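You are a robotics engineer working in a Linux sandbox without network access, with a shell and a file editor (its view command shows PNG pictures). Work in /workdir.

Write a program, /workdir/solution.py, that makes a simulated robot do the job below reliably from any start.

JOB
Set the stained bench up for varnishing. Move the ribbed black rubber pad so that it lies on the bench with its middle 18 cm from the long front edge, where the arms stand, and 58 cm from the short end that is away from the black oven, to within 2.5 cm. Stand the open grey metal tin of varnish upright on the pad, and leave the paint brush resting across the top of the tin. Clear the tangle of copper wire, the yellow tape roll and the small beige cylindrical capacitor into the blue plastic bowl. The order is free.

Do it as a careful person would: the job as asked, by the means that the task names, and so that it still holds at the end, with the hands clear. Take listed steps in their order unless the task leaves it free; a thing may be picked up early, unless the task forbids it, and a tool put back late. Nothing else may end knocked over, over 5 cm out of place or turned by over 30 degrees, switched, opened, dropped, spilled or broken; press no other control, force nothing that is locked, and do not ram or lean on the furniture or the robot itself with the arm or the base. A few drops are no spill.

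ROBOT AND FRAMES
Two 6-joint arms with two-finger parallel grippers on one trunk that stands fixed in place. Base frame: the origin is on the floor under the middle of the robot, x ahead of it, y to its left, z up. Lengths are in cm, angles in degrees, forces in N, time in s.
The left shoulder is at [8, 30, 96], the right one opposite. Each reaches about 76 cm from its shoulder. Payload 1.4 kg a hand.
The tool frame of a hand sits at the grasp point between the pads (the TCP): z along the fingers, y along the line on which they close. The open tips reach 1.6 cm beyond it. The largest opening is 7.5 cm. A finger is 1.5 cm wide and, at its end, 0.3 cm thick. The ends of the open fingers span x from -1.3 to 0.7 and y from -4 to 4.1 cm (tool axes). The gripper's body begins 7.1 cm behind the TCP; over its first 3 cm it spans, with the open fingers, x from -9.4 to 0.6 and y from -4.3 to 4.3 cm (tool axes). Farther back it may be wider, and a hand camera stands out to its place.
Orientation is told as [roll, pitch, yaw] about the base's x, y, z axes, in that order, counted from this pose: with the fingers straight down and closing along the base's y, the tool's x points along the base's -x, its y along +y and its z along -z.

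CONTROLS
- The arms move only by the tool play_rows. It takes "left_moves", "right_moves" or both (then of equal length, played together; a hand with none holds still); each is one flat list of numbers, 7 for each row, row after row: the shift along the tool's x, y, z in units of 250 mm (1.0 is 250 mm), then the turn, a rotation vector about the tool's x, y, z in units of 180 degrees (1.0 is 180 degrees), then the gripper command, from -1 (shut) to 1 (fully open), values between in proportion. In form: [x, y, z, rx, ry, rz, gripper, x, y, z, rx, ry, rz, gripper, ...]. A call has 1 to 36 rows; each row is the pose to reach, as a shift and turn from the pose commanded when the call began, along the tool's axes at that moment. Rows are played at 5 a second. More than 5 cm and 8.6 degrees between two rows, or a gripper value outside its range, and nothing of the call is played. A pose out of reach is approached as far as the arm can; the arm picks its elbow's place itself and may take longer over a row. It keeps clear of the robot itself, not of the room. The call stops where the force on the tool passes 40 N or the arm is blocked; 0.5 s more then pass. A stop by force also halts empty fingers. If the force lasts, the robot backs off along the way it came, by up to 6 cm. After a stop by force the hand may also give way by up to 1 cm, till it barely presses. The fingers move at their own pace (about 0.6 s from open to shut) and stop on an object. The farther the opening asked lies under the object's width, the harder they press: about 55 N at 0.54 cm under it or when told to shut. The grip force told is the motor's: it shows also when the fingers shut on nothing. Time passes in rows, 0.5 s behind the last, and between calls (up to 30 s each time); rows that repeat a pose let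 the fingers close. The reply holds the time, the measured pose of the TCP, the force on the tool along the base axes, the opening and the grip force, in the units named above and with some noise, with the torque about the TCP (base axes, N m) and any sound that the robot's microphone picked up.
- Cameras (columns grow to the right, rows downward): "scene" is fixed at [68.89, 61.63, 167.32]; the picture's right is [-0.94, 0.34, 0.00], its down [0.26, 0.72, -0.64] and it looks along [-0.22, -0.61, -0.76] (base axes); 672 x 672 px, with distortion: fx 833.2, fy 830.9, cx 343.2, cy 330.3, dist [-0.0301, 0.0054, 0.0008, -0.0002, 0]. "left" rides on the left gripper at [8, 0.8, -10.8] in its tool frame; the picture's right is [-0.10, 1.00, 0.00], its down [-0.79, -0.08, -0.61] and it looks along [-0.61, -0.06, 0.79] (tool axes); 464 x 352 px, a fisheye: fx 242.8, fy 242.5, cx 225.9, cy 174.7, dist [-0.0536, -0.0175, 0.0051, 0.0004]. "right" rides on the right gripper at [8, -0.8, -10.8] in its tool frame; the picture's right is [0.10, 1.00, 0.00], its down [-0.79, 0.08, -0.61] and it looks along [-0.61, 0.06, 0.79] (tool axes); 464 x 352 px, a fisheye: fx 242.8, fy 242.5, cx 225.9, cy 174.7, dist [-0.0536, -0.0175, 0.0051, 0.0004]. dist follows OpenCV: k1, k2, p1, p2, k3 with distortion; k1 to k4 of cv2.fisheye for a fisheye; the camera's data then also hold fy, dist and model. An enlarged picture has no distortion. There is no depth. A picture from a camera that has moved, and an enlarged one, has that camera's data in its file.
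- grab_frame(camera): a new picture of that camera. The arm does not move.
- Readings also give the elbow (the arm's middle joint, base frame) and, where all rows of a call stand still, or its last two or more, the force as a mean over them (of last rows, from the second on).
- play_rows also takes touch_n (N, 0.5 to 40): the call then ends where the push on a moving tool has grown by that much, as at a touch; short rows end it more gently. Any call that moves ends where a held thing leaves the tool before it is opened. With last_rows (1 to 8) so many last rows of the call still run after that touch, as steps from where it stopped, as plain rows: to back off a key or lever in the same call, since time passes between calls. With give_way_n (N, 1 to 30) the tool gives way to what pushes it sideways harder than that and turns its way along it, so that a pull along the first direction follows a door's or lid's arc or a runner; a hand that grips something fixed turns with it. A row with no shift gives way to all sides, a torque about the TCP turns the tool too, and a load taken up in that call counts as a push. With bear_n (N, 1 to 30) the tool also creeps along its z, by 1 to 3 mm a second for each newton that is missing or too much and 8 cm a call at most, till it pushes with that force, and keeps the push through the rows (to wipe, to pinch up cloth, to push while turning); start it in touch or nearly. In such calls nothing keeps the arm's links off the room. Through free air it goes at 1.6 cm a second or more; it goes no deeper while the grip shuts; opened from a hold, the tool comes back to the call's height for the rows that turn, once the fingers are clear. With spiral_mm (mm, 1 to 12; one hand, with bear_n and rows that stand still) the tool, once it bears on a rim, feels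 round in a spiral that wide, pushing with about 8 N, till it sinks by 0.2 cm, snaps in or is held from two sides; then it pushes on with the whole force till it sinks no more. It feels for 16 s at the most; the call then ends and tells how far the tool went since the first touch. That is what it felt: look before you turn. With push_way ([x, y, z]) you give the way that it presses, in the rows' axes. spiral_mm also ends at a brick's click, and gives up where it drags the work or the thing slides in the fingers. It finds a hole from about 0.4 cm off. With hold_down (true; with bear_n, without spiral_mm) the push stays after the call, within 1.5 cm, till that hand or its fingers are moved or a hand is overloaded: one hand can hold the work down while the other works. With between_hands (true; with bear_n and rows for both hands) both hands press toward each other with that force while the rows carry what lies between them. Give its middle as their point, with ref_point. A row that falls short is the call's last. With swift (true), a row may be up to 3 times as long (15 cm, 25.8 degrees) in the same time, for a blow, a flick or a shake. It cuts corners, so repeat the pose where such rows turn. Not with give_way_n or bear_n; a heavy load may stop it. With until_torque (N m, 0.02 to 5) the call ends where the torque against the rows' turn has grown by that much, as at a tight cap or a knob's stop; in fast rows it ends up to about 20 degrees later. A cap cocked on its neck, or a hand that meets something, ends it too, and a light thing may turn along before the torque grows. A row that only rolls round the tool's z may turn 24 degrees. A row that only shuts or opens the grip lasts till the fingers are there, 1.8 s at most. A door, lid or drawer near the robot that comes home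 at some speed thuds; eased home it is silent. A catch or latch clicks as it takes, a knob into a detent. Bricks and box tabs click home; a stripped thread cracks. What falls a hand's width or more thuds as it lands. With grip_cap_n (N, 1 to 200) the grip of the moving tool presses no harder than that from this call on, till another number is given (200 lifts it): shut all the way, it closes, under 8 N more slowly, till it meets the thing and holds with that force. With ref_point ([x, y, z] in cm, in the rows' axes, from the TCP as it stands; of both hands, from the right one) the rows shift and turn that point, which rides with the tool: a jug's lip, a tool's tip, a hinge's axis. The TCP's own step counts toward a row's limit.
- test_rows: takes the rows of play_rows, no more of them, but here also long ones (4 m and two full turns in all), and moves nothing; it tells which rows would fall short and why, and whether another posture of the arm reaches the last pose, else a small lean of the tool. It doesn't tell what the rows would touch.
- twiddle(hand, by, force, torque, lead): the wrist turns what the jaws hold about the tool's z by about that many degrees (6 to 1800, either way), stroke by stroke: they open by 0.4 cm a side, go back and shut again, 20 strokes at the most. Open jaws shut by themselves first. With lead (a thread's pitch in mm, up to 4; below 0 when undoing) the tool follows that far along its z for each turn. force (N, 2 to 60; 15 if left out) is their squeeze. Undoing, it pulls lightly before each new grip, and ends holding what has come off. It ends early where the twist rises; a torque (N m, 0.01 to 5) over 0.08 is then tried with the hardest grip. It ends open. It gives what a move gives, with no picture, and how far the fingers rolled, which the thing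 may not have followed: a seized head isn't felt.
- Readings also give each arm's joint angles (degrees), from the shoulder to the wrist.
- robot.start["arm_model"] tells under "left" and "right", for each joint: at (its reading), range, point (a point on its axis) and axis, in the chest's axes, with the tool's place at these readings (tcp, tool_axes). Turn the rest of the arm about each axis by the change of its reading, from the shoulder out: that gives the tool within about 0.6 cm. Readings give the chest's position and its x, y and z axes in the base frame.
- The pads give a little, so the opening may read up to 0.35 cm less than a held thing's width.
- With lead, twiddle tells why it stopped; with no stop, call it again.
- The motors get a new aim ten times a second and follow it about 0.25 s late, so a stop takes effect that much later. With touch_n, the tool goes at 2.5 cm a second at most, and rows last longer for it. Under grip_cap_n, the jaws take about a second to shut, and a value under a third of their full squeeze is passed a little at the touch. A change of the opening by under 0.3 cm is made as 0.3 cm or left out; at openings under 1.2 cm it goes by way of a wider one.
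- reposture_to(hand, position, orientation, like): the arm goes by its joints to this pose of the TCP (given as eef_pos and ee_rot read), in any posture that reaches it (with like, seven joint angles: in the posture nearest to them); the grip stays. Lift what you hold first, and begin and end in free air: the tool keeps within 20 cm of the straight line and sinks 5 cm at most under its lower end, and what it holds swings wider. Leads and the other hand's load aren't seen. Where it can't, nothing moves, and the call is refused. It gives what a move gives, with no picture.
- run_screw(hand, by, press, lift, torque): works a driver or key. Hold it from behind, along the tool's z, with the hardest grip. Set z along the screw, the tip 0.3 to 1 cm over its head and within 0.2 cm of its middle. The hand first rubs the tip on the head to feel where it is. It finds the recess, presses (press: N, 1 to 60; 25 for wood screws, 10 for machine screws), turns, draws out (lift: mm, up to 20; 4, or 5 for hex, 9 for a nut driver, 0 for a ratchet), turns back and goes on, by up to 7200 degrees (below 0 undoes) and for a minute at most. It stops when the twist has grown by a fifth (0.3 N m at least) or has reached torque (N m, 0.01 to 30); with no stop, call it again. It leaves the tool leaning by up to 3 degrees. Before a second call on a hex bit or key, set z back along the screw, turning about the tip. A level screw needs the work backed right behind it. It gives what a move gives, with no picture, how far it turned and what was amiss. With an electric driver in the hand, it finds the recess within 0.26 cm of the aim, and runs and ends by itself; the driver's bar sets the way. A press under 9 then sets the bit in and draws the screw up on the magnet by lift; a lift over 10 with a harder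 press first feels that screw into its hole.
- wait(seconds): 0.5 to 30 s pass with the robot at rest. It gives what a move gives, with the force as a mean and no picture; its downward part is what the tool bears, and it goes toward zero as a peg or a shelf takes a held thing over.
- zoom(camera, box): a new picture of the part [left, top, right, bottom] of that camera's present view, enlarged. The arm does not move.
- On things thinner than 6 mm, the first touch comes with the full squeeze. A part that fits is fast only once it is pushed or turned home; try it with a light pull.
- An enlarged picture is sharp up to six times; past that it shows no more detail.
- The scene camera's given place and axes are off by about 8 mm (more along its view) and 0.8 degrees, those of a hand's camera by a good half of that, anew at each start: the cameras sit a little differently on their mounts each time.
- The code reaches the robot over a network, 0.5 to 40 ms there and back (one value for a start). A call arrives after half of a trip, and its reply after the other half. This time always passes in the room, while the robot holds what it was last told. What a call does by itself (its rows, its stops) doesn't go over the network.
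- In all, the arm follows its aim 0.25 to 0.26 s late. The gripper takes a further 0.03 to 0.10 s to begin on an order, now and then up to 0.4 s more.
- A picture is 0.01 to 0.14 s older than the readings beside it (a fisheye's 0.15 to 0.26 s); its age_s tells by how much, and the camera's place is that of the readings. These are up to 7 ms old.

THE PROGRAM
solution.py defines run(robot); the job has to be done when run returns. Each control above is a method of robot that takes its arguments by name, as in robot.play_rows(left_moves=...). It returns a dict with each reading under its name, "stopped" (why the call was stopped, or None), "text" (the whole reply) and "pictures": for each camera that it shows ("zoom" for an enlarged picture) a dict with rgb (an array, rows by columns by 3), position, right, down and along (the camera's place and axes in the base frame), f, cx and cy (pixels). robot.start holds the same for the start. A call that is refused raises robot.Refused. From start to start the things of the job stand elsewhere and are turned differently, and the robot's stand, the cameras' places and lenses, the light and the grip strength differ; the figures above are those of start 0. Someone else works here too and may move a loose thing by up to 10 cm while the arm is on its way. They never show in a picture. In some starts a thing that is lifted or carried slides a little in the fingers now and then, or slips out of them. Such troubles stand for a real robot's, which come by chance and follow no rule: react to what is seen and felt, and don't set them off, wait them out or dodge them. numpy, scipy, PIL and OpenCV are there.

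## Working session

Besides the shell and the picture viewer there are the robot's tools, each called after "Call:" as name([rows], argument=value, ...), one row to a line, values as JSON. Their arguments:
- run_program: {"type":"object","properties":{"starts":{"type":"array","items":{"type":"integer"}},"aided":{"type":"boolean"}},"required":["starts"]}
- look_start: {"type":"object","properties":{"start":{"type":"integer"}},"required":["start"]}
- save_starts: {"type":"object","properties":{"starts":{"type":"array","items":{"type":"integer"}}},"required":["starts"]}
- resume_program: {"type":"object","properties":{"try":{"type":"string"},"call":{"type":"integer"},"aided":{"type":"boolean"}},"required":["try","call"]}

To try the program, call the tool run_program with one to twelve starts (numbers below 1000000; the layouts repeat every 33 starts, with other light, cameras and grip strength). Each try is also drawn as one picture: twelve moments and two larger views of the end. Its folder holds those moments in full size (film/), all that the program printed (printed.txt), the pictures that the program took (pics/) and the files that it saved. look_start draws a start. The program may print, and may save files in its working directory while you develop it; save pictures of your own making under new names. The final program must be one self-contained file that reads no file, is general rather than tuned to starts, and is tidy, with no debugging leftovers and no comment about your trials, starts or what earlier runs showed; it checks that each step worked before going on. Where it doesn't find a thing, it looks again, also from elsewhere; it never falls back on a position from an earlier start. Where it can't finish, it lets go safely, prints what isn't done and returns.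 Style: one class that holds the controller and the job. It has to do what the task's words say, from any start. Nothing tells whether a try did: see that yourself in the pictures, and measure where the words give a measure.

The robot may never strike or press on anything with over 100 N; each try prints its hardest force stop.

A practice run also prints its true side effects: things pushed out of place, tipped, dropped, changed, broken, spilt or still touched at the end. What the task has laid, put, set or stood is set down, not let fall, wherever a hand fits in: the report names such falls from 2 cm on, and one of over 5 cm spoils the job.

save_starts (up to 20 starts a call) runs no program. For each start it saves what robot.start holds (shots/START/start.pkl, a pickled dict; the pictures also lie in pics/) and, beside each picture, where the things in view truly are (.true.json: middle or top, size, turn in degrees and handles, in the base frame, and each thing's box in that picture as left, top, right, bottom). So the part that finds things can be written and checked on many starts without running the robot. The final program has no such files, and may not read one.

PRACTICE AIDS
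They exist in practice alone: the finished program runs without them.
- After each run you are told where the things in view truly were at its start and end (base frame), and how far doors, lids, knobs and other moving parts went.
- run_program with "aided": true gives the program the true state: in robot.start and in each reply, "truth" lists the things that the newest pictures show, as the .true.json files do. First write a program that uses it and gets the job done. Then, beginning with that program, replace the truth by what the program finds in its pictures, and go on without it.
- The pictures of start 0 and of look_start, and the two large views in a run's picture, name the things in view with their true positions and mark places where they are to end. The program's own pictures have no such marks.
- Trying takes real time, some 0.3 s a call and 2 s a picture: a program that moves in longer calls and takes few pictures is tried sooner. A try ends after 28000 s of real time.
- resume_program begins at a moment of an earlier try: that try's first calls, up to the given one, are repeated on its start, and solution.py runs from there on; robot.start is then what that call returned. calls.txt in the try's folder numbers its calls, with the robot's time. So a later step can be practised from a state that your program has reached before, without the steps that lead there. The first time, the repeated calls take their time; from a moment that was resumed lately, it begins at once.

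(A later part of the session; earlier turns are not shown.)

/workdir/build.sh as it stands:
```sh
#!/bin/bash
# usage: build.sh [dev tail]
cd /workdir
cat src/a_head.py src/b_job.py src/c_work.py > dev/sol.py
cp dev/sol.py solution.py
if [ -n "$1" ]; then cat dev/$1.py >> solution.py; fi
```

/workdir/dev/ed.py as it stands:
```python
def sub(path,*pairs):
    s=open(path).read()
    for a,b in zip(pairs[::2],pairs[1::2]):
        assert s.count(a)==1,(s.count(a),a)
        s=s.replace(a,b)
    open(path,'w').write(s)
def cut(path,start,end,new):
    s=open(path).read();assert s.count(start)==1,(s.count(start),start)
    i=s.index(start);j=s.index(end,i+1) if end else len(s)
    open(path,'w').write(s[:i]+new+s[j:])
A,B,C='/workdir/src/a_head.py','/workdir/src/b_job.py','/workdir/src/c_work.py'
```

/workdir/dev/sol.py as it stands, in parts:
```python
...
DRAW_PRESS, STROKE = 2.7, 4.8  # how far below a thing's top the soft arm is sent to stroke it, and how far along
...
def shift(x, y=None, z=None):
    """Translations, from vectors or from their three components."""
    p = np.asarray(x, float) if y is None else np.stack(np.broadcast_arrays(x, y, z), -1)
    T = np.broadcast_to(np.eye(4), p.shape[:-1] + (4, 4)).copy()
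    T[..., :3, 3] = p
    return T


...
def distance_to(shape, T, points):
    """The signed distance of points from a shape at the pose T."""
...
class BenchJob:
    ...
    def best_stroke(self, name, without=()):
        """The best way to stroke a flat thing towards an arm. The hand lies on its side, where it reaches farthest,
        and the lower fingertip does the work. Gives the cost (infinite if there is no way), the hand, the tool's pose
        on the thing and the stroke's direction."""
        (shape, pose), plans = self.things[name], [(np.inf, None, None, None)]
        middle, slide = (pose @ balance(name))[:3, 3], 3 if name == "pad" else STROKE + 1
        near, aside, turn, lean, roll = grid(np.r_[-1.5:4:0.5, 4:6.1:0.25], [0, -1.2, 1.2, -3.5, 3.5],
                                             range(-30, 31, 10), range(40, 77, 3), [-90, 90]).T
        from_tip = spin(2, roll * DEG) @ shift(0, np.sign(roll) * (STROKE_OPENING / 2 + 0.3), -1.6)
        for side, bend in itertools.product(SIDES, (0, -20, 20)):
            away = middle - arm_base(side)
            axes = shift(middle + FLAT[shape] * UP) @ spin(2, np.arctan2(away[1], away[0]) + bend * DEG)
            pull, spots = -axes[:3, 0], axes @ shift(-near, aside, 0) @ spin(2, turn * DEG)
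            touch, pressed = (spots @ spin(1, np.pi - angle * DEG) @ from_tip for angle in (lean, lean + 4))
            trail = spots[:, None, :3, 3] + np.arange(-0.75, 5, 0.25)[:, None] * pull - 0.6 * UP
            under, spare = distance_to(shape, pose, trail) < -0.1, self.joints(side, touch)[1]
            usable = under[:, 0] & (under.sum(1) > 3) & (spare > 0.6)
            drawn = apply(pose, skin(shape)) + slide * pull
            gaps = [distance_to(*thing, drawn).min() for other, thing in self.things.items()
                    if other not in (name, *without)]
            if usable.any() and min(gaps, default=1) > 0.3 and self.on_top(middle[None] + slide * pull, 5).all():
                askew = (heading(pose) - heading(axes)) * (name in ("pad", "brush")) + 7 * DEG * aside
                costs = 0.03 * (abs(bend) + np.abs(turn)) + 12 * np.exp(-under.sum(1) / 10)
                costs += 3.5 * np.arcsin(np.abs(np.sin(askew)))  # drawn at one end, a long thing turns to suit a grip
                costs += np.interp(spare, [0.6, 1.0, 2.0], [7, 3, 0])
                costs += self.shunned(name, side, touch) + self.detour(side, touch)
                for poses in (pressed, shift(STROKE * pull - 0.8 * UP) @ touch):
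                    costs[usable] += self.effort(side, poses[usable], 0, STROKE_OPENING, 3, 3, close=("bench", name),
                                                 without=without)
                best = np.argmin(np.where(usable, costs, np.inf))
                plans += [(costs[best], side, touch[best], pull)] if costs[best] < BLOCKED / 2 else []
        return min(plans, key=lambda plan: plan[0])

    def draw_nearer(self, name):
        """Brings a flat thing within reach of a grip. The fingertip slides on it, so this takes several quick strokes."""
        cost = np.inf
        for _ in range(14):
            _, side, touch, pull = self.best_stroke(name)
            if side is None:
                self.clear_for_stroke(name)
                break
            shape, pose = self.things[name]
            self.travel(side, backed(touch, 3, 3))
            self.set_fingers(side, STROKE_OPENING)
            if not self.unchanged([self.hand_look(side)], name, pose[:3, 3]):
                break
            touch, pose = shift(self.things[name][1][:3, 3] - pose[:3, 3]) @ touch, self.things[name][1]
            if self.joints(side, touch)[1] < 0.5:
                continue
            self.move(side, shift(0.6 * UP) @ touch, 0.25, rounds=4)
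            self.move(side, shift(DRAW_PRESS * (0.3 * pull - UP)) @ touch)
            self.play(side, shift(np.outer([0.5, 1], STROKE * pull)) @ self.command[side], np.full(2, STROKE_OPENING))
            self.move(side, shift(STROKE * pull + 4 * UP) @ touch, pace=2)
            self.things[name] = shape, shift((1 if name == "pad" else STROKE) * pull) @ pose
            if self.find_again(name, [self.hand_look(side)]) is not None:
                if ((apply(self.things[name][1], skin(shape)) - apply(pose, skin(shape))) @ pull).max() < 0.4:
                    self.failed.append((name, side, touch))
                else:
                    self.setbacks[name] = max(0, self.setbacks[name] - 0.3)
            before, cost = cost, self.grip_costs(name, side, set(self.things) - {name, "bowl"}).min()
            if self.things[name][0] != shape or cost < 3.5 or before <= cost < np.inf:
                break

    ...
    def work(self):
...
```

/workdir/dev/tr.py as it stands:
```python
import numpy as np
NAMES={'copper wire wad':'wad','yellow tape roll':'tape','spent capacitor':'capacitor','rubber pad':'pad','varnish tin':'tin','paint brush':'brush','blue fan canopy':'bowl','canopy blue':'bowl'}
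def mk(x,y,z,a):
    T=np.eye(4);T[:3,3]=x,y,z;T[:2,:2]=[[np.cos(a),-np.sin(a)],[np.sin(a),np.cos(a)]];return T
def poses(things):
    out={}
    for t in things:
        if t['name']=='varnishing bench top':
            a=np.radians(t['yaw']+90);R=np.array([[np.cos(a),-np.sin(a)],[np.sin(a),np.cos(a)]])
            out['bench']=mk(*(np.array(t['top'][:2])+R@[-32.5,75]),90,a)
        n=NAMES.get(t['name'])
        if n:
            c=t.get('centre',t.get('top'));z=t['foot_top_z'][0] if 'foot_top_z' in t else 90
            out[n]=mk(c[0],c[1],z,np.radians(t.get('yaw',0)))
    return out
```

Call:
run_program(starts=[230,202,204,207,208,211], aided=true)

```text
start 230: the program ran to its end; ended at 721 s after 492 calls; force stops 0; side effects: none; picture: runs/025_start230/film.png
truly, at the start (base frame, cm): copper wire wad middle [34.1, 4.1, 90.5], turned 4.0 degrees; canopy blue top [51.8, 6.3, 90.4], turned 31.0 degrees; yellow tape roll middle [37.0, 27.4, 90.9], turned 172.0 degrees; spent capacitor middle [33.1, 22.2, 92.7], turned -97.0 degrees; rubber pad middle [70.8, 12.1, 90.7], turned 180.0 degrees; varnishing bench top top [62.3, 10.0, 90.0], turned -90.0 degrees; varnish tin middle [68.3, 39.1, 93.7], turned 61.0 degrees; paint brush middle [38.7, 39.6, 90.8], turned 10.0 degrees; drying oven timer dial middle [47.3, -59.1, 106.6], turned to 0.0 degrees (shut 0.0, open 270.0); drying oven door middle [48.8, -32.1, 114.4], turned to -0.0 degrees (shut 0.0, open 88.0); blue fan canopy middle [51.8, 6.3, 94.0], turned 31.0 degrees; left varnishing bench drawer middle [49.6, 42.9, 77.8], slid to 0.0 (shut 0.0, open 41.5); right varnishing bench drawer middle [49.6, -22.9, 77.8], slid to 0.0 (shut 0.0, open 41.5)
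truly, at the end (base frame, cm): copper wire wad middle [53.4, 3.5, 90.9], turned 137.0 degrees; canopy blue top [50.2, 4.2, 90.4], turned 48.0 degrees; yellow tape roll middle [52.4, 3.9, 92.0], turned 134.0 degrees; spent capacitor middle [50.7, 7.7, 93.1], turned -99.0 degrees; rubber pad middle [48.4, 26.8, 90.7], turned -173.0 degrees; varnishing bench top top [62.3, 10.0, 90.0], turned -90.0 degrees; varnish tin middle [48.8, 26.8, 95.1], turned 60.0 degrees; paint brush middle [47.4, 26.3, 99.6], turned 11.0 degrees; drying oven timer dial middle [47.3, -59.1, 106.6], turned to 0.0 degrees (shut 0.0, open 270.0)
truly, parts that move: drying oven timer dial turns from 0 (shut) to 270 (open) degrees: 0 at the start, 0 to 0 on the way, 0 at the end; drying oven door turns from 0 (shut) to 88 (open) degrees: -0 at the start, -0 to -0 on the way, -0 at the end; left varnishing bench drawer slides from 0 (shut) to 415 (open) mm: 0 at the start, 0 to 0 on the way, 0 at the end; right varnishing bench drawer slides from 0 (shut) to 415 (open) mm: 0 at the start, 0 to 0 on the way, 0 at the end
The bench is set up for varnishing.
cpu 156 calls 493

start 202: the program ran to its end; ended at 482 s after 274 calls; force stops 0; side effects: none; picture: runs/025_start202/film.png
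truly, at the start (base frame, cm): copper wire wad middle [53.7, 2.4, 90.5], turned 107.0 degrees; canopy blue top [57.8, -15.8, 90.4], turned -155.0 degrees; yellow tape roll middle [45.3, 7.4, 90.9], turned -54.0 degrees; spent capacitor middle [37.2, 20.1, 92.7], turned -2.0 degrees; rubber pad middle [65.6, 5.7, 90.7], turned 180.0 degrees; varnishing bench top top [67.3, -5.0, 90.0], turned -90.0 degrees; varnish tin middle [65.0, 32.7, 93.7], turned 124.0 degrees; paint brush middle [43.1, 40.9, 90.8], turned -8.0 degrees; left varnishing bench drawer middle [54.6, 27.9, 77.8], slid to 0.0 (shut 0.0, open 41.5); right varnishing bench drawer middle [54.6, -37.9, 77.8], slid to 0.0 (shut 0.0, open 41.5); blue fan canopy middle [57.8, -15.8, 94.0], turned -155.0 degrees; cotton rag middle [51.7, 55.2, 90.1], its own corners [[63.0, 46.3, 90.1], [60.8, 65.9, 90.1], [41.1, 63.8, 90.1], [43.3, 44.2, 90.1]], 100% lying open; drying oven door middle [53.8, -47.1, 114.4], turned to -0.0 degrees (shut 0.0, open 88.0)
truly, at the end (base frame, cm): yellow tape roll middle [60.3, -15.7, 92.0], turned -63.0 degrees; spent capacitor middle [55.9, -13.5, 93.1], turned -48.0 degrees; rubber pad middle [53.1, 11.0, 90.7], turned -180.0 degrees; varnishing bench top top [67.3, -5.0, 90.0], turned -90.0 degrees; varnish tin middle [52.8, 11.3, 95.1], turned 126.0 degrees; paint brush middle [51.2, 11.4, 99.6], turned -11.0 degrees
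truly, parts that move: left varnishing bench drawer slides from 0 (shut) to 415 (open) mm: 0 at the start, 0 to 0 on the way, 0 at the end; right varnishing bench drawer slides from 0 (shut) to 415 (open) mm: 0 at the start, 0 to 0 on the way, 0 at the end; drying oven door turns from 0 (shut) to 88 (open) degrees: -0 at the start, -0 to -0 on the way, -0 at the end
The bench is set up for varnishing.
cpu 119 calls 275

start 204: the program ran to its end; ended at 472 s after 301 calls; force stops 0; side effects: none; picture: runs/025_start204/film.png
truly, at the start (base frame, cm): copper wire wad middle [52.0, -4.0, 90.5], turned -110.0 degrees; canopy blue top [60.5, -20.1, 90.4], turned 177.0 degrees; yellow tape roll middle [34.4, 0.8, 90.9], turned -63.0 degrees; spent capacitor middle [39.5, 11.5, 92.7], turned 83.0 degrees; rubber pad middle [73.9, 7.3, 90.7], turned 180.0 degrees; varnishing bench top top [62.3, -10.0, 90.0], turned -90.0 degrees; varnish tin middle [58.6, 15.0, 93.7], turned 116.0 degrees; paint brush middle [44.9, 36.0, 90.8], turned -94.0 degrees; drying oven door middle [48.8, -52.1, 114.4], turned to -0.0 degrees (shut 0.0, open 88.0); cotton rag middle [46.7, 50.2, 90.1], its own corners [[58.0, 41.3, 90.1], [55.8, 60.9, 90.1], [36.1, 58.8, 90.1], [38.3, 39.2, 90.1]], 100% lying open; left varnishing bench drawer middle [49.6, 22.9, 77.8], slid to 0.0 (shut 0.0, open 41.5); right varnishing bench drawer middle [49.6, -42.9, 77.8], slid to 0.0 (shut 0.0, open 41.5); drying oven timer dial middle [47.3, -79.1, 106.6], turned to 0.0 degrees (shut 0.0, open 270.0)
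truly, at the end (base frame, cm): yellow tape roll middle [62.7, -19.7, 92.0], turned -89.0 degrees; spent capacitor middle [58.6, -18.0, 93.1], turned 51.0 degrees; rubber pad middle [47.3, 7.0, 90.7], turned 179.0 degrees; varnishing bench top top [62.3, -10.0, 90.0], turned -90.0 degrees; varnish tin middle [48.2, 6.5, 95.1], turned 110.0 degrees; paint brush middle [49.8, 6.2, 99.6], turned 175.0 degrees; drying oven door middle [48.8, -52.1, 114.4], turned to -0.0 degrees (shut 0.0, open 88.0); cotton rag middle [46.7, 50.2, 90.1], its own corners [[58.0, 41.3, 90.1], [55.8, 60.9, 90.1], [36.1, 58.8, 90.1], [38.3, 39.2, 90.1]], 100% lying open
truly, parts that move: drying oven door turns from 0 (shut) to 88 (open) degrees: -0 at the start, -0 to -0 on the way, -0 at the end; left varnishing bench drawer slides from 0 (shut) to 415 (open) mm: 0 at the start, 0 to 0 on the way, 0 at the end; right varnishing bench drawer slides from 0 (shut) to 415 (open) mm: 0 at the start, 0 to 0 on the way, 0 at the end; drying oven timer dial turns from 0 (shut) to 270 (open) degrees: 0 at the start, 0 to 0 on the way, 0 at the end
The bench is set up for varnishing.
cpu 86 calls 302

start 207: the program ran to its end; ended at 394 s after 251 calls; force stops 0; side effects: none; picture: runs/025_start207/film.png
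truly, at the start (base frame, cm): copper wire wad middle [53.1, -25.0, 90.5], turned 124.0 degrees; canopy blue top [49.6, -41.4, 90.4], turned -52.0 degrees; yellow tape roll middle [47.2, -9.4, 90.9], turned -133.0 degrees; spent capacitor middle [34.7, -18.0, 92.7], turned 138.0 degrees; rubber pad middle [64.6, -16.5, 90.7], turned 180.0 degrees; varnishing bench top top [62.3, -30.0, 90.0], turned -90.0 degrees; varnish tin middle [59.9, -4.4, 93.7], turned 135.0 degrees; paint brush middle [52.0, 14.5, 90.9], turned -101.0 degrees; cotton rag middle [46.7, 30.2, 90.1], its own corners [[58.0, 21.3, 90.1], [55.8, 40.9, 90.1], [36.1, 38.8, 90.1], [38.3, 19.2, 90.1]], 100% lying open; blue fan canopy middle [49.6, -41.4, 94.0], turned -52.0 degrees; drying oven door middle [48.8, -72.1, 114.4], turned to -0.0 degrees (shut 0.0, open 88.0); right varnishing bench drawer middle [49.6, -62.9, 77.8], slid to 0.0 (shut 0.0, open 41.5); left varnishing bench drawer middle [49.6, 2.9, 77.8], slid to 0.0 (shut 0.0, open 41.5)
truly, at the end (base frame, cm): copper wire wad middle [47.9, -41.3, 90.9], turned 145.0 degrees; yellow tape roll middle [51.1, -42.0, 91.9], turned -136.0 degrees; spent capacitor middle [49.4, -37.6, 93.3], turned 136.0 degrees; rubber pad middle [48.6, -13.2, 90.7], turned 180.0 degrees; varnishing bench top top [62.3, -30.0, 90.0], turned -90.0 degrees; varnish tin middle [49.1, -13.0, 95.1], turned 130.0 degrees; paint brush middle [49.8, -11.3, 99.6], turned -104.0 degrees
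truly, parts that move: drying oven door turns from 0 (shut) to 88 (open) degrees: -0 at the start, -0 to -0 on the way, -0 at the end; right varnishing bench drawer slides from 0 (shut) to 415 (open) mm: 0 at the start, 0 to 0 on the way, 0 at the end; left varnishing bench drawer slides from 0 (shut) to 415 (open) mm: 0 at the start, 0 to 0 on the way, 0 at the end
The bench is set up for varnishing.
cpu 69 calls 252

start 208: the program ran to its end; ended at 420 s after 269 calls; force stops 0; side effects: none; picture: runs/025_start208/film.png
truly, at the start (base frame, cm): copper wire wad middle [53.6, -8.8, 90.5], turned 100.0 degrees; canopy blue top [50.6, -25.1, 90.4], turned -86.0 degrees; yellow tape roll middle [39.3, -6.4, 90.9], turned -42.0 degrees; spent capacitor middle [45.0, 4.9, 92.7], turned 146.0 degrees; rubber pad middle [66.4, -4.8, 90.7], turned 180.0 degrees; varnishing bench top top [67.3, -15.0, 90.0], turned -90.0 degrees; varnish tin middle [57.0, 9.1, 93.7], turned 127.0 degrees; paint brush middle [49.4, 32.7, 90.9], turned -146.0 degrees; blue fan canopy middle [50.6, -25.1, 94.0], turned -86.0 degrees; cotton rag middle [51.7, 45.2, 90.1], its own corners [[63.0, 36.3, 90.1], [60.8, 55.9, 90.1], [41.1, 53.8, 90.1], [43.3, 34.2, 90.1]], 100% lying open; left varnishing bench drawer middle [54.6, 17.9, 77.8], slid to 0.0 (shut 0.0, open 41.5); right varnishing bench drawer middle [54.6, -47.9, 77.8], slid to 0.0 (shut 0.0, open 41.5); drying oven door middle [53.8, -57.1, 114.4], turned to -0.0 degrees (shut 0.0, open 88.0)
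truly, at the end (base frame, cm): copper wire wad middle [47.7, -25.3, 90.9], turned 86.0 degrees; canopy blue top [50.7, -25.2, 90.4], turned -86.0 degrees; yellow tape roll middle [53.1, -24.5, 91.3], turned -43.0 degrees; spent capacitor middle [51.4, -27.3, 91.8], turned 71.0 degrees; rubber pad middle [52.8, 2.1, 90.7], turned 160.0 degrees; varnishing bench top top [67.3, -15.0, 90.0], turned -90.0 degrees; varnish tin middle [52.7, 1.9, 95.1], turned 129.0 degrees; paint brush middle [53.8, 1.1, 99.6], turned 153.0 degrees
truly, parts that move: left varnishing bench drawer slides from 0 (shut) to 415 (open) mm: 0 at the start, 0 to 0 on the way, 0 at the end; right varnishing bench drawer slides from 0 (shut) to 415 (open) mm: 0 at the start, 0 to 0 on the way, 0 at the end; drying oven door turns from 0 (shut) to 88 (open) degrees: -0 at the start, -0 to -0 on the way, -0 at the end
The bench is set up for varnishing.
cpu 75 calls 270

start 211: the program ran to its end; ended at 457 s after 271 calls; force stops 0; side effects: none; picture: runs/025_start211/film.png
truly, at the start (base frame, cm): copper wire wad middle [43.8, 3.9, 90.5], turned -70.0 degrees; yellow tape roll middle [38.1, 10.2, 90.9], turned -141.0 degrees; spent capacitor middle [34.5, 21.9, 92.7], turned -105.0 degrees; rubber pad middle [62.1, 8.5, 90.7], turned 180.0 degrees; varnishing bench top top [62.3, 0.0, 90.0], turned -90.0 degrees; varnish tin middle [58.8, 31.8, 93.7], turned 63.0 degrees; paint brush middle [39.4, 47.9, 90.8], turned -40.0 degrees; drying oven door middle [48.8, -42.1, 114.4], turned to -0.0 degrees (shut 0.0, open 88.0); left varnishing bench drawer middle [49.6, 32.9, 77.8], slid to 0.0 (shut 0.0, open 41.5); drying oven timer dial middle [47.3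, -69.1, 106.6], turned to 0.0 degrees (shut 0.0, open 270.0); cotton rag middle [46.7, 60.2, 90.1], its own corners [[58.0, 51.3, 90.1], [55.8, 70.9, 90.1], [36.1, 68.8, 90.1], [38.3, 49.2, 90.1]], 100% lying open; right varnishing bench drawer middle [49.6, -32.9, 77.8], slid to 0.0 (shut 0.0, open 41.5)
truly, at the end (base frame, cm): yellow tape roll middle [55.5, -10.6, 92.0], turned -170.0 degrees; spent capacitor middle [51.7, -8.4, 93.1], turned -155.0 degrees; rubber pad middle [48.8, 17.0, 90.7], turned 179.0 degrees; varnishing bench top top [62.3, 0.0, 90.0], turned -90.0 degrees; varnish tin middle [49.3, 16.5, 95.1], turned 58.0 degrees; paint brush middle [48.2, 17.5, 99.6], turned -40.0 degrees; drying oven door middle [48.8, -42.1, 114.4], turned to -0.0 degrees (shut 0.0, open 88.0)
truly, parts that move: drying oven door turns from 0 (shut) to 88 (open) degrees: -0 at the start, -0 to -0 on the way, -0 at the end; left varnishing bench drawer slides from 0 (shut) to 415 (open) mm: 0 at the start, 0 to 0 on the way, 0 at the end; drying oven timer dial turns from 0 (shut) to 270 (open) degrees: 0 at the start, 0 to 0 on the way, 0 at the end; right varnishing bench drawer slides from 0 (shut) to 415 (open) mm: 0 at the start, 0 to 0 on the way, 0 at the end; drying oven temperature dial turns from 0 (shut) to 270 (open) degrees: -0 at the start, -0 to -0 on the way, -0 at the end
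The bench is set up for varnishing.
cpu 97 calls 272
```

```bash
cd /workdir && grep -c . runs/025_start230/out.txt && grep -v "settle\|look \|search\|PLAN pad bench (.*)  0" runs/025_start230/out.txt | sed -n '/STROKE/,$p' | cut -c1-150 | head -90; cat dev/lg.py
```

```text
303
#115 STROKE ('pad',) 6.4 (array([ 2.89, -0.8 ]), 'lean 46 spare 2.2')
#119 track pad 0.05 0.29 terr [-0.04  0.13  0.  ]
#129 track pad 0.19 0.29 terr [-0.23  0.14  0.  ]
#129 STROKE ('pad',) 5.1 (array([ 1.92, -0.56]), 'lean 46 spare 2.2')
#133 track pad 0.24 0.29 terr [-0.01  0.14  0.  ]
#141 track pad 1.28 0.28 terr [-0.33  0.1   0.  ]
#141 STROKE ('pad',) 4.7 (array([ 1.91, -0.58]), 'lean 43 spare 2.8')
#145 track pad 0.25 0.29 terr [-0.09  0.14  0.  ]
#153 track pad 0.24 0.19 terr [-0.03  0.25  0.  ]
#153 STROKE ('pad',) 4.5 (array([ 1.92, -0.58]), 'lean 40 spare 2.0')
#157 track pad 0.15 0.29 terr [-0.13  0.2   0.  ]
#164 track pad 0.30 0.27 terr [0.04 0.1  0.  ]
#164 STROKE ('pad',) 4.4 (array([ 1.91, -0.59]), 'lean 40 spare 2.9')
#168 track pad 0.18 0.28 terr [-0.07  0.11  0.  ]
#175 track pad 0.32 0.13 terr [0.01 0.12 0.  ]
#175 STROKE ('pad',) 4.4 (array([ 1.91, -0.59]), 'lean 40 spare 3.7')
#179 track pad 0.50 0.26 terr [-0.24  0.06  0.  ]
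#186 track pad 0.71 0.03 terr [-0.03  0.2   0.  ]
#186 STROKE ('pad',) 4.5 (array([ 1.9 , -0.62]), 'lean 40 spare 4.3')
#190 track pad 0.10 0.26 terr [-0.04  0.19  0.  ]
#197 track pad None -0.11 terr [-0.3   0.25  0.  ]
#198 track pad 0.58 0.25 terr [0.03 0.08 0.  ]
#198 STROKE ('pad',) 4.5 (array([ 1.4 , -0.53]), 'lean 40 spare 4.4')
#202 track pad 0.35 0.22 terr [0.   0.22 0.  ]
#209 track pad None -0.08 terr [-0.26  0.39  0.  ]
#210 track pad 0.92 0.24 terr [ 0.02 -0.03  0.  ]
#210 STROKE ('pad',) 4.6 (array([ 1.38, -0.59]), 'lean 40 spare 5.1')
#214 track pad 0.62 0.22 terr [0.12 0.2  0.  ]
#222 track pad None -0.28 terr [-0.04  0.27  0.  ]
#223 track pad 0.27 0.24 terr [-0.01  0.16  0.  ]
#223 STROKE ('pad',) 4.6 (array([-0.04,  1.3 ]), 'lean 40 spare 3.1')
#227 track pad 0.19 0.02 terr [0.12 0.25 0.  ]
#237 track pad None -0.20 terr [0.26 0.32 0.  ]
#238 track pad 0.45 0.27 terr [0.04 0.13 0.  ]
#238 STROKE ('pad',) 4.5 (array([-1.03,  1.62]), 'lean 40 spare 3.1')
#242 track pad None -0.07 terr [0.04 0.13 0.  ]
#243 track pad 0.09 0.25 terr [0.05 0.16 0.  ]
#251 track pad None -0.30 terr [-0.01  0.23  0.  ]
#252 track pad 0.27 0.27 terr [-0.03  0.02  0.  ]
#252 STROKE ('pad',) 4.7 (array([-1.43,  0.46]), 'lean 40 spare 5.1')
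#256 track pad None -0.09 terr [-0.03  0.02  0.  ]
#257 track pad 0.13 0.29 terr [-0.03  0.05  0.  ]
#264 track pad None -0.33 terr [-0.09  0.13  0.  ]
#265 track pad 0.26 0.31 terr [0.05 0.16 0.  ]
#265 STROKE ('pad',) 4.7 (array([ 1.43, -0.46]), 'lean 40 spare 8.6')
#269 track pad None -0.33 terr [0.05 0.16 0.  ]
#270 track pad 0.02 0.30 terr [0.03 0.16 0.  ]
#277 track pad None -0.33 terr [-0.23  0.13  0.  ]
#278 track pad 0.42 0.30 terr [0.   0.16 0.  ]
#278 STROKE ('pad',) 4.7 (array([ 0.94, -0.33]), 'lean 40 spare 8.9')
#282 track pad None -0.22 terr [0.   0.16 0.  ]
#283 track pad 0.05 0.30 terr [-0.02  0.17  0.  ]
#290 track pad None -0.46 terr [-0.68  0.44  0.  ]
#291 track pad 0.89 0.30 terr [0.03 0.16 0.  ]
#291 STROKE ('pad',) 5.6 (array([-1.51, -1.19]), 'lean 40 spare 7.7')
#295 track pad 0.03 0.03 terr [0.05 0.15 0.  ]
#302 track pad None -0.49 terr [-0.44  0.28  0.  ]
#303 track pad 0.65 0.26 terr [0.08 0.2  0.  ]
#303 STROKE ('pad',) 5.8 (array([-1.53, -1.16]), 'lean 40 spare 7.7')
#307 track pad None -0.18 terr [0.08 0.2  0.  ]
#308 track pad 0.24 0.29 terr [0.02 0.18 0.  ]
#315 track pad None -0.55 terr [-0.58  0.21  0.  ]
#316 track pad 0.63 0.17 terr [0.   0.22 0.  ]
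#316 STROKE ('pad',) 6.3 (array([ 2.29, -1.01]), 'lean 40 spare 7.2')
#320 track pad None -0.55 terr [0.   0.22 0.  ]
#321 track pad 0.09 0.23 terr [0.04 0.2  0.  ]
#328 track pad None -0.44 terr [-0.22  0.19  0.  ]
#329 track pad 0.47 0.29 terr [0.05 0.15 0.  ]
#329 STROKE ('pad',) 6.0 (array([ 0.39, -1.24]), 'lean 40 spare 7.6')
#333 track pad None -0.36 terr [0.05 0.15 0.  ]
#334 track pad 0.03 0.29 terr [0.04 0.14 0.  ]
#341 track pad None -0.52 terr [-0.56  0.08  0.  ]
#342 track pad 0.53 0.30 terr [-0.03  0.1   0.  ]
#342 STROKE ('pad',) 6.1 (array([-0.12, -1.19]), 'lean 40 spare 7.6')
#346 track pad None -0.38 terr [-0.03  0.1   0.  ]
#347 track pad 0.18 0.26 terr [0.01 0.15 0.  ]
#354 track pad None -0.52 terr [-0.38  0.19  0.  ]
#355 track pad 0.50 0.30 terr [0.02 0.13 0.  ]
#355 STROKE ('pad',) 6.4 (array([ 1.77, -0.93]), 'lean 40 spare 10.2')
#359 track pad None -0.38 terr [0.02 0.13 0.  ]
#360 track pad 0.07 0.29 terr [0.05 0.11 0.  ]
#360 track bowl 2.28 0.09 terr [-0.08  0.12  0.  ]
#360 PLAN pad bench () 7.2 left at [-4.08 -0.11  1.91] lean 34 q [-17.  55.  44.  52. -11. -12.] spare 1.8 0.2s
#364 track pad 0.13 0.26 terr [-0.01  0.11  0.  ]
#368 track pad 0.33 0.27 terr [-0.19  0.02  0.  ]
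#377 fit_held 2.025538198173244 [-0.09 -0.99  0.37] [-5.71  0.42 -7.11]
#377 place 0.6 [47.99 26.14 90.72] lean 34 tilt 0 low 90.4 room 2.5
#382 fit_held 0 [0. 0. 0.] [0. 0. 0.]
#393 track pad 1.30 0.29 terr [-0.16  0.06  0.  ]
#393 PLAN tin pad () 2.6 left at [-1.59  4.05  7.14] lean 51 q [ 10.  50.  49.  33. -10.  -3.] spare 2.4 0.1s
import sys,pickle,numpy as np
sys.path.insert(0,'/workdir/dev')
import tr
np.set_printoptions(precision=2, suppress=True, linewidth=200)
L=pickle.load(open(sys.argv[1]+'/log.pkl','rb'))
a,b=int(sys.argv[2]),int(sys.argv[3])
T={}
for i,(n,k,r) in enumerate(L):
    P=tr.poses(r.get('truth',[]));ch=''
    for x,p in P.items():
        if x in T and np.abs(T[x]-p).max()>0.05: ch+=' %s->%s'%(x,p[:3,3])
        T[x]=p
    if a<=i<=b:
        side='left' if 'left_moves' in k else 'right' if 'right_moves' in k else None
        s=''
        if side: s='%s n=%d %s %s F%s w%.2f g%.0f %s'%(side,len(k[side+'_moves'])//7,r[side+'_eef_pos'],r[side+'_ee_rot'],r[side+'_ft_force'],r[side+'_gripper_width'],r[side+'_grasp_force'],r['stopped'] or '')
        print(i,n,r.get('t',''),s,k.get('camera',''),ch,[r[x] for x in r if 'sound' in x or 'heard' in x] or '')
```

```bash
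cd /workdir && python3 dev/lg.py runs/025_start230 115 365 | grep -- "->" | cut -c1-120 | awk '{$3="";print}' | head -40
```

```text
115 play_rows  left n=14 [49.34, 10.04, 104.98] [22.8, -24.3, -47.2] F[-2.2, 2.0, -3.7] w4.32 g0 capacitor->[52.
126 play_rows  left n=2 [65.38, 13.1, 92.66] [-47.6, -2.5, 75.1] F[8.7, -1.7, 2.3] w4.28 g0 pad->[69.9 12.3 90.
138 play_rows  left n=2 [65.89, 12.83, 92.62] [-48.6, -2.5, 74.7] F[8.6, -0.5, 1.0] w4.28 g0 pad->[68.1 12.7 90.
139 play_rows  left n=8 [64.39, 13.07, 95.24] [-40.9, -2.1, 74.3] F[1.5, 0.3, -1.3] w4.32 g0 pad->[68. 12.7 90.
150 play_rows  left n=2 [64.1, 13.07, 92.63] [-46.3, -2.7, 74.2] F[8.2, -1.6, 3.7] w4.28 g0 pad->[67.3 12.8 90.
151 play_rows  left n=8 [62.33, 13.6, 95.15] [-37.9, -2.6, 73.5] F[-1.9, 0.6, -2.3] w4.32 g0 pad->[67.2 12.8 90.
161 play_rows  left n=2 [63.31, 13.44, 92.67] [-43.0, -2.4, 74.8] F[9.4, -2.3, 2.7] w4.28 g0 pad->[66.4 13. 90.
162 play_rows  left n=8 [61.82, 13.85, 95.95] [-35.4, -2.3, 74.5] F[-4.6, 0.7, -3.3] w4.32 g0 pad->[66.3 13.1 90
172 play_rows  left n=2 [62.66, 13.73, 92.63] [-43.1, -2.3, 74.5] F[8.8, -0.5, 3.5] w4.28 g0 pad->[65.6 13.2 90.
173 play_rows  left n=8 [60.87, 14.21, 95.45] [-34.9, -2.2, 74.1] F[-3.5, 1.2, -2.2] w4.32 g0 pad->[65.5 13.3 90
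182 play_rows  left n=8 [64.71, 12.98, 92.67] [-39.3, -2.2, 74.1] F[3.3, -0.5, 7.6] w4.32 g0 pad->[65.5 13.2 90.
183 play_rows  left n=2 [61.51, 13.67, 92.64] [-43.2, -2.3, 74.6] F[7.9, -1.4, 3.8] w4.28 g0 pad->[65. 13.4 90.
184 play_rows  left n=8 [59.91, 14.18, 95.39] [-34.8, -2.1, 74.3] F[-1.9, 1.4, -2.0] w4.32 g0 pad->[64.9 13.4 90
194 play_rows  left n=2 [61.09, 14.0, 92.63] [-43.2, -2.3, 74.3] F[6.5, -2.6, 4.2] w4.28 g0 pad->[64.4 13.5 90.
195 play_rows  left n=8 [59.47, 14.46, 95.15] [-34.9, -2.0, 74.1] F[0.4, 0.6, -2.2] w4.32 g0 pad->[64.2 13.6 90.
205 play_rows  left n=8 [64.21, 13.22, 92.65] [-39.9, -2.3, 73.7] F[2.3, 0.4, 6.2] w4.32 g0 pad->[64.3 13.5 90.
206 play_rows  left n=2 [60.89, 14.12, 92.62] [-43.5, -2.5, 74.1] F[8.4, -1.6, 3.2] w4.28 g0 pad->[63.7 13.7 90.
207 play_rows  left n=8 [59.19, 14.52, 95.31] [-34.9, -2.2, 73.7] F[-0.8, -0.3, -1.5] w4.32 g0 pad->[63.5 13.7 9
218 play_rows  left n=8 [63.66, 13.19, 92.63] [-40.1, -2.3, 73.6] F[1.3, 0.8, 8.5] w4.32 g0 pad->[63.6 13.7 90.
219 play_rows  left n=2 [60.55, 14.05, 92.6] [-43.7, -2.4, 74.0] F[6.0, -2.4, 3.6] w4.28 g0 pad->[62.8 13.9 90.
220 play_rows  left n=8 [58.68, 14.5, 94.83] [-34.8, -2.3, 73.6] F[0.5, -0.5, -1.8] w4.32 g0 pad->[62.7 13.9 90.
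234 play_rows  left n=2 [60.63, 12.82, 92.7] [-41.6, -2.1, 64.4] F[9.0, -1.2, 3.6] w4.28 g0 pad->[61.7 14.1 90.
235 play_rows  left n=8 [59.41, 13.04, 95.97] [-35.2, -1.0, 64.2] F[-5.1, 1.0, -2.9] w4.32 g0 pad->[61.6 14.1 90
248 play_rows  left n=2 [60.75, 12.28, 92.64] [-42.9, -2.6, 64.1] F[9.2, -1.6, 3.5] w4.28 g0 capacitor->[52.8 9
249 play_rows  left n=8 [59.18, 12.8, 95.6] [-34.9, -1.3, 63.7] F[-2.7, -0.1, -1.8] w4.32 g0 wad->[54.5 4.6 90.
261 play_rows  left n=2 [60.24, 13.8, 92.63] [-42.9, -2.1, 73.9] F[7.8, -2.4, 3.4] w4.28 g0 wad->[54.4 4.6 90.4
262 play_rows  left n=8 [58.58, 14.16, 95.13] [-34.6, -1.7, 73.6] F[-0.4, 0.5, -2.1] w4.32 g0 wad->[54.3 4.6 90
273 play_rows  left n=8 [59.72, 14.4, 92.6] [-39.9, -2.0, 73.5] F[0.6, -0.3, 8.1] w4.28 g0 pad->[59.9 14.5 90. ]
274 play_rows  left n=2 [56.68, 15.39, 92.58] [-42.9, -2.3, 74.1] F[7.5, -2.2, 3.3] w4.28 g0 wad->[54.2 4.6 90.
275 play_rows  left n=8 [54.77, 15.84, 95.29] [-34.8, -2.2, 74.0] F[-4.3, 1.0, -3.6] w4.32 g0 bowl->[51.2 6. 9
286 play_rows  left n=8 [59.87, 14.24, 92.57] [-40.7, -2.3, 73.6] F[0.9, 0.7, 7.3] w4.28 g0 pad->[59.6 14.6 90.
287 play_rows  left n=2 [56.51, 15.08, 92.59] [-43.7, -2.5, 74.0] F[8.1, -1.5, 3.4] w4.28 g0 wad->[54.1 4.6 90.
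288 play_rows  left n=8 [54.56, 15.56, 95.14] [-35.1, -2.2, 73.6] F[-0.8, 0.8, -2.9] w4.32 g0 capacitor->[51.9
298 play_rows  left n=8 [62.07, 15.32, 92.61] [-40.4, -2.4, 83.8] F[2.6, -0.1, 7.5] w4.28 g0 pad->[59.4 14.6 90.
299 play_rows  left n=2 [58.54, 15.05, 92.67] [-43.2, -1.6, 84.9] F[6.7, -0.6, 2.5] w4.28 g0 wad->[53.9 4.5 90.
300 play_rows  left n=8 [56.66, 15.39, 95.12] [-34.8, -3.0, 84.2] F[-1.0, 1.1, -3.0] w4.32 g0 wad->[53.9 4.4 90
311 play_rows  left n=8 [61.31, 15.31, 92.61] [-40.3, -2.4, 83.7] F[0.7, 0.4, 7.0] w4.28 g0 pad->[58.6 14.5 90.
312 play_rows  left n=2 [57.86, 14.95, 92.63] [-43.3, -1.6, 84.8] F[7.0, -0.7, 4.3] w4.28 g0 wad->[53.8 4.4 90.
313 play_rows  left n=8 [56.2, 15.35, 95.0] [-34.8, -3.0, 83.9] F[-0.5, 0.3, -2.4] w4.32 g0 wad->[53.7 4.4 90.4
324 play_rows  left n=8 [57.16, 14.73, 92.62] [-40.2, -2.5, 83.4] F[1.1, 0.0, 8.0] w4.32 g0 pad->[58.1 14.5 90.
```

```bash
cd /workdir && python3 dev/lg.py runs/025_start230 316 345 | cut -c1-170
```

```text
316 zoom   scene  
317 play_rows 505.5 left n=1 [56.27, 15.18, 95.58] [-36.0, -3.2, 83.4] F[9.2, -2.4, 2.2] w4.32 g0    
318 play_rows 506.4 left n=2 [56.28, 15.21, 95.55] [-36.0, -3.2, 83.4] F[5.0, -0.8, 1.0] w4.32 g0    
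319 wait 507.4    
320 grab_frame   left  
321 zoom   scene  
322 play_rows 510.9 left n=7 [56.64, 15.04, 94.48] [-37.0, -3.0, 83.4] F[0.4, 0.5, 1.7] w4.32 g0    
323 play_rows 511.6 left n=1 [56.6, 14.76, 93.31] [-36.3, -3.3, 83.2] F[-2.6, 1.1, 0.9] w4.32 g0    
324 play_rows 513.7 left n=8 [57.16, 14.73, 92.62] [-40.2, -2.5, 83.4] F[1.1, 0.0, 8.0] w4.32 g0    pad->[58.1 14.5 90. ] 
325 play_rows 514.7 left n=2 [54.15, 15.51, 92.62] [-43.7, -1.8, 83.8] F[5.7, -1.9, 3.2] w4.28 g0    bowl->[50.5  5.3 90. ] tape->[52.7  4.8 90.1] capacitor->[51.1  8.7 9
326 play_rows 516.8 left n=8 [51.94, 16.04, 95.23] [-34.8, -3.2, 83.2] F[-0.3, 0.1, -3.9] w4.32 g0    wad->[53.7  4.3 90.4] bowl->[50.5  5.2 90. ] tape->[52.6  4.8 90.1] 
327 wait 517.9    
328 grab_frame   left  
329 zoom   scene  
330 play_rows 522.6 left n=2 [57.47, 15.88, 96.2] [-36.8, -3.4, 83.5] F[-4.5, 0.0, -1.1] w4.32 g0    
331 play_rows 523.5 left n=2 [57.47, 15.87, 96.21] [-36.8, -3.4, 83.5] F[-4.7, 1.1, -0.4] w4.32 g0    
332 wait 524.6    
333 grab_frame   left  
334 zoom   scene  
335 play_rows 528.0 left n=7 [57.96, 15.76, 94.46] [-36.8, -3.4, 83.5] F[1.0, 0.1, 1.9] w4.32 g0    
336 play_rows 528.8 left n=1 [57.85, 15.83, 93.35] [-36.7, -3.3, 83.5] F[-5.6, 0.3, 1.5] w4.32 g0    
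337 play_rows 530.9 left n=8 [58.24, 15.49, 92.6] [-40.5, -2.5, 83.5] F[-0.7, -0.3, 7.9] w4.32 g0    pad->[57.4 14.8 90. ] 
338 play_rows 531.9 left n=2 [55.33, 15.17, 92.62] [-43.8, -1.7, 84.6] F[7.6, -0.5, 4.4] w4.28 g0    wad->[53.6  4.3 90.4] bowl->[50.4  5.1 90. ] tape->[52.5  4.7 90.1] c
339 play_rows 534.0 left n=8 [53.12, 15.65, 95.25] [-35.3, -3.2, 83.8] F[-0.1, 0.3, -1.8] w4.32 g0    bowl->[50.3  5.1 90. ] pad->[56.8 14.8 90. ] 
340 wait 535.0    
341 grab_frame   left  
342 zoom   scene  
343 play_rows 540.0 left n=2 [57.35, 15.8, 96.3] [-36.7, -3.1, 83.3] F[-9.2, 1.3, -2.9] w4.32 g0    
344 play_rows 540.9 left n=2 [57.39, 15.78, 96.35] [-36.7, -3.2, 83.1] F[-5.7, 0.6, -0.8] w4.32 g0    
345 wait 541.9    
```

```bash
cd /workdir && python3 - <<'E'
import sys;sys.path.insert(0,'dev')
from ed import *
sub(C,'''        and the lower fingertip does the work. Gives the cost (infinite if there is no way), the hand, the tool's pose
        on the thing and the stroke's direction."""''',
'''        and the lower fingertip does the work, on the thing or behind it. Gives the cost (infinite if there is no
        way), the hand, the tool's pose at the height of the thing's top, and the stroke's direction."""''',
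'np.r_[-1.5:4:0.5, 4:6.1:0.25]','np.r_[-8.5:4:0.5, 4:6.1:0.25]',
'(0, -20, 20)):','(0, -20, 20, -40, 40)):',
'''            usable = under[:, 0] & (under.sum(1) > 3) & (spare > 0.6)
''','''            behind = (name == "pad") & (lean < 56) & np.isin(under.argmax(1), (11, 12))
            usable = (under[:, 0] | behind) & (under.sum(1) > 3) & (spare > 0.6)
''',
'''            gaps = [distance_to(*thing, drawn).min() for other, thing in self.things.items()
                    if other not in (name, *without)]
            if usable.any() and min(gaps, default=1) > 0.3 and''','''            gap = min([9] + [distance_to(*thing, drawn).min() for other, thing in self.things.items()
                             if other not in (name, *without)])
            if usable.any() and gap > 0.3 and''',
'''np.abs(turn)) + 12 * np.exp(-under.sum(1) / 10)
''','''np.abs(turn)) + 12 * np.exp(-under.sum(1) / 10) - 5 * behind
''',
'''                costs += np.interp(spare, [0.6, 1.0, 2.0], [7, 3, 0])
''','''                costs += np.interp(spare, [0.6, 1.0, 2.0], [7, 3, 0]) + 5 * np.exp(-gap / 2)
''',
'shift((1 if name == "pad" else STROKE) * pull) @ pose','shift((1.8 if name == "pad" else STROKE) * pull) @ pose')
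E
./build.sh rec && OMP_NUM_THREADS=1 FULL=1 timeout 550 python3 dev/sim.py "[32,2,7,12]" 2>&1 | cut -c1-400
```

```text
32  60s wad>bow L 19° 4.3 h0.9 | tap>bow L 13° 3.5 h2.2 | cap>bow L 19° 2.9 h1.1 | DRAW pad [-6.2  3.6] | pad x-3>ben L 46° 4.4 | tin>pad L 48° 2.2 | bru x3>tin L 22° 0.4
 2  71s tap>bow R 16° 3.0 h0.6 | wad>bow R 31° 7.3 h3.0 | cap>bow R 34° 2.0 h1.0 | DRAW pad [-10.2  -0.2] | tin>ASIDE L 30° 1.9 | pad x5>ben L 46° 3.8 | tin>pad L 36° 0.9 | bru x3>tin L 40° 1.8
 7  35s wad>bow R 14° 4.0 h0.6 | tap>bow R 19° 3.8 h2.5 | cap>bow R 34° 3.4 h0.8 | DRAW pad [-3.5  0.2] | pad x5>ben R 46° 4.3 | tin>pad L 69° 7.5 | bru x3>tin R 37° 1.6
12  55s wad>bow R 20° 14.3 h3.8 | tap>bow R 40° 10.1 h3.8 | cap>bow R 31° 6.6 h3.6 | DRAW pad [-7.5 -1.7] | pad x3>ben L 49° 5.7 | tin>pad L 42° 1.3 | bru x-3>tin L 40° 5.3
```

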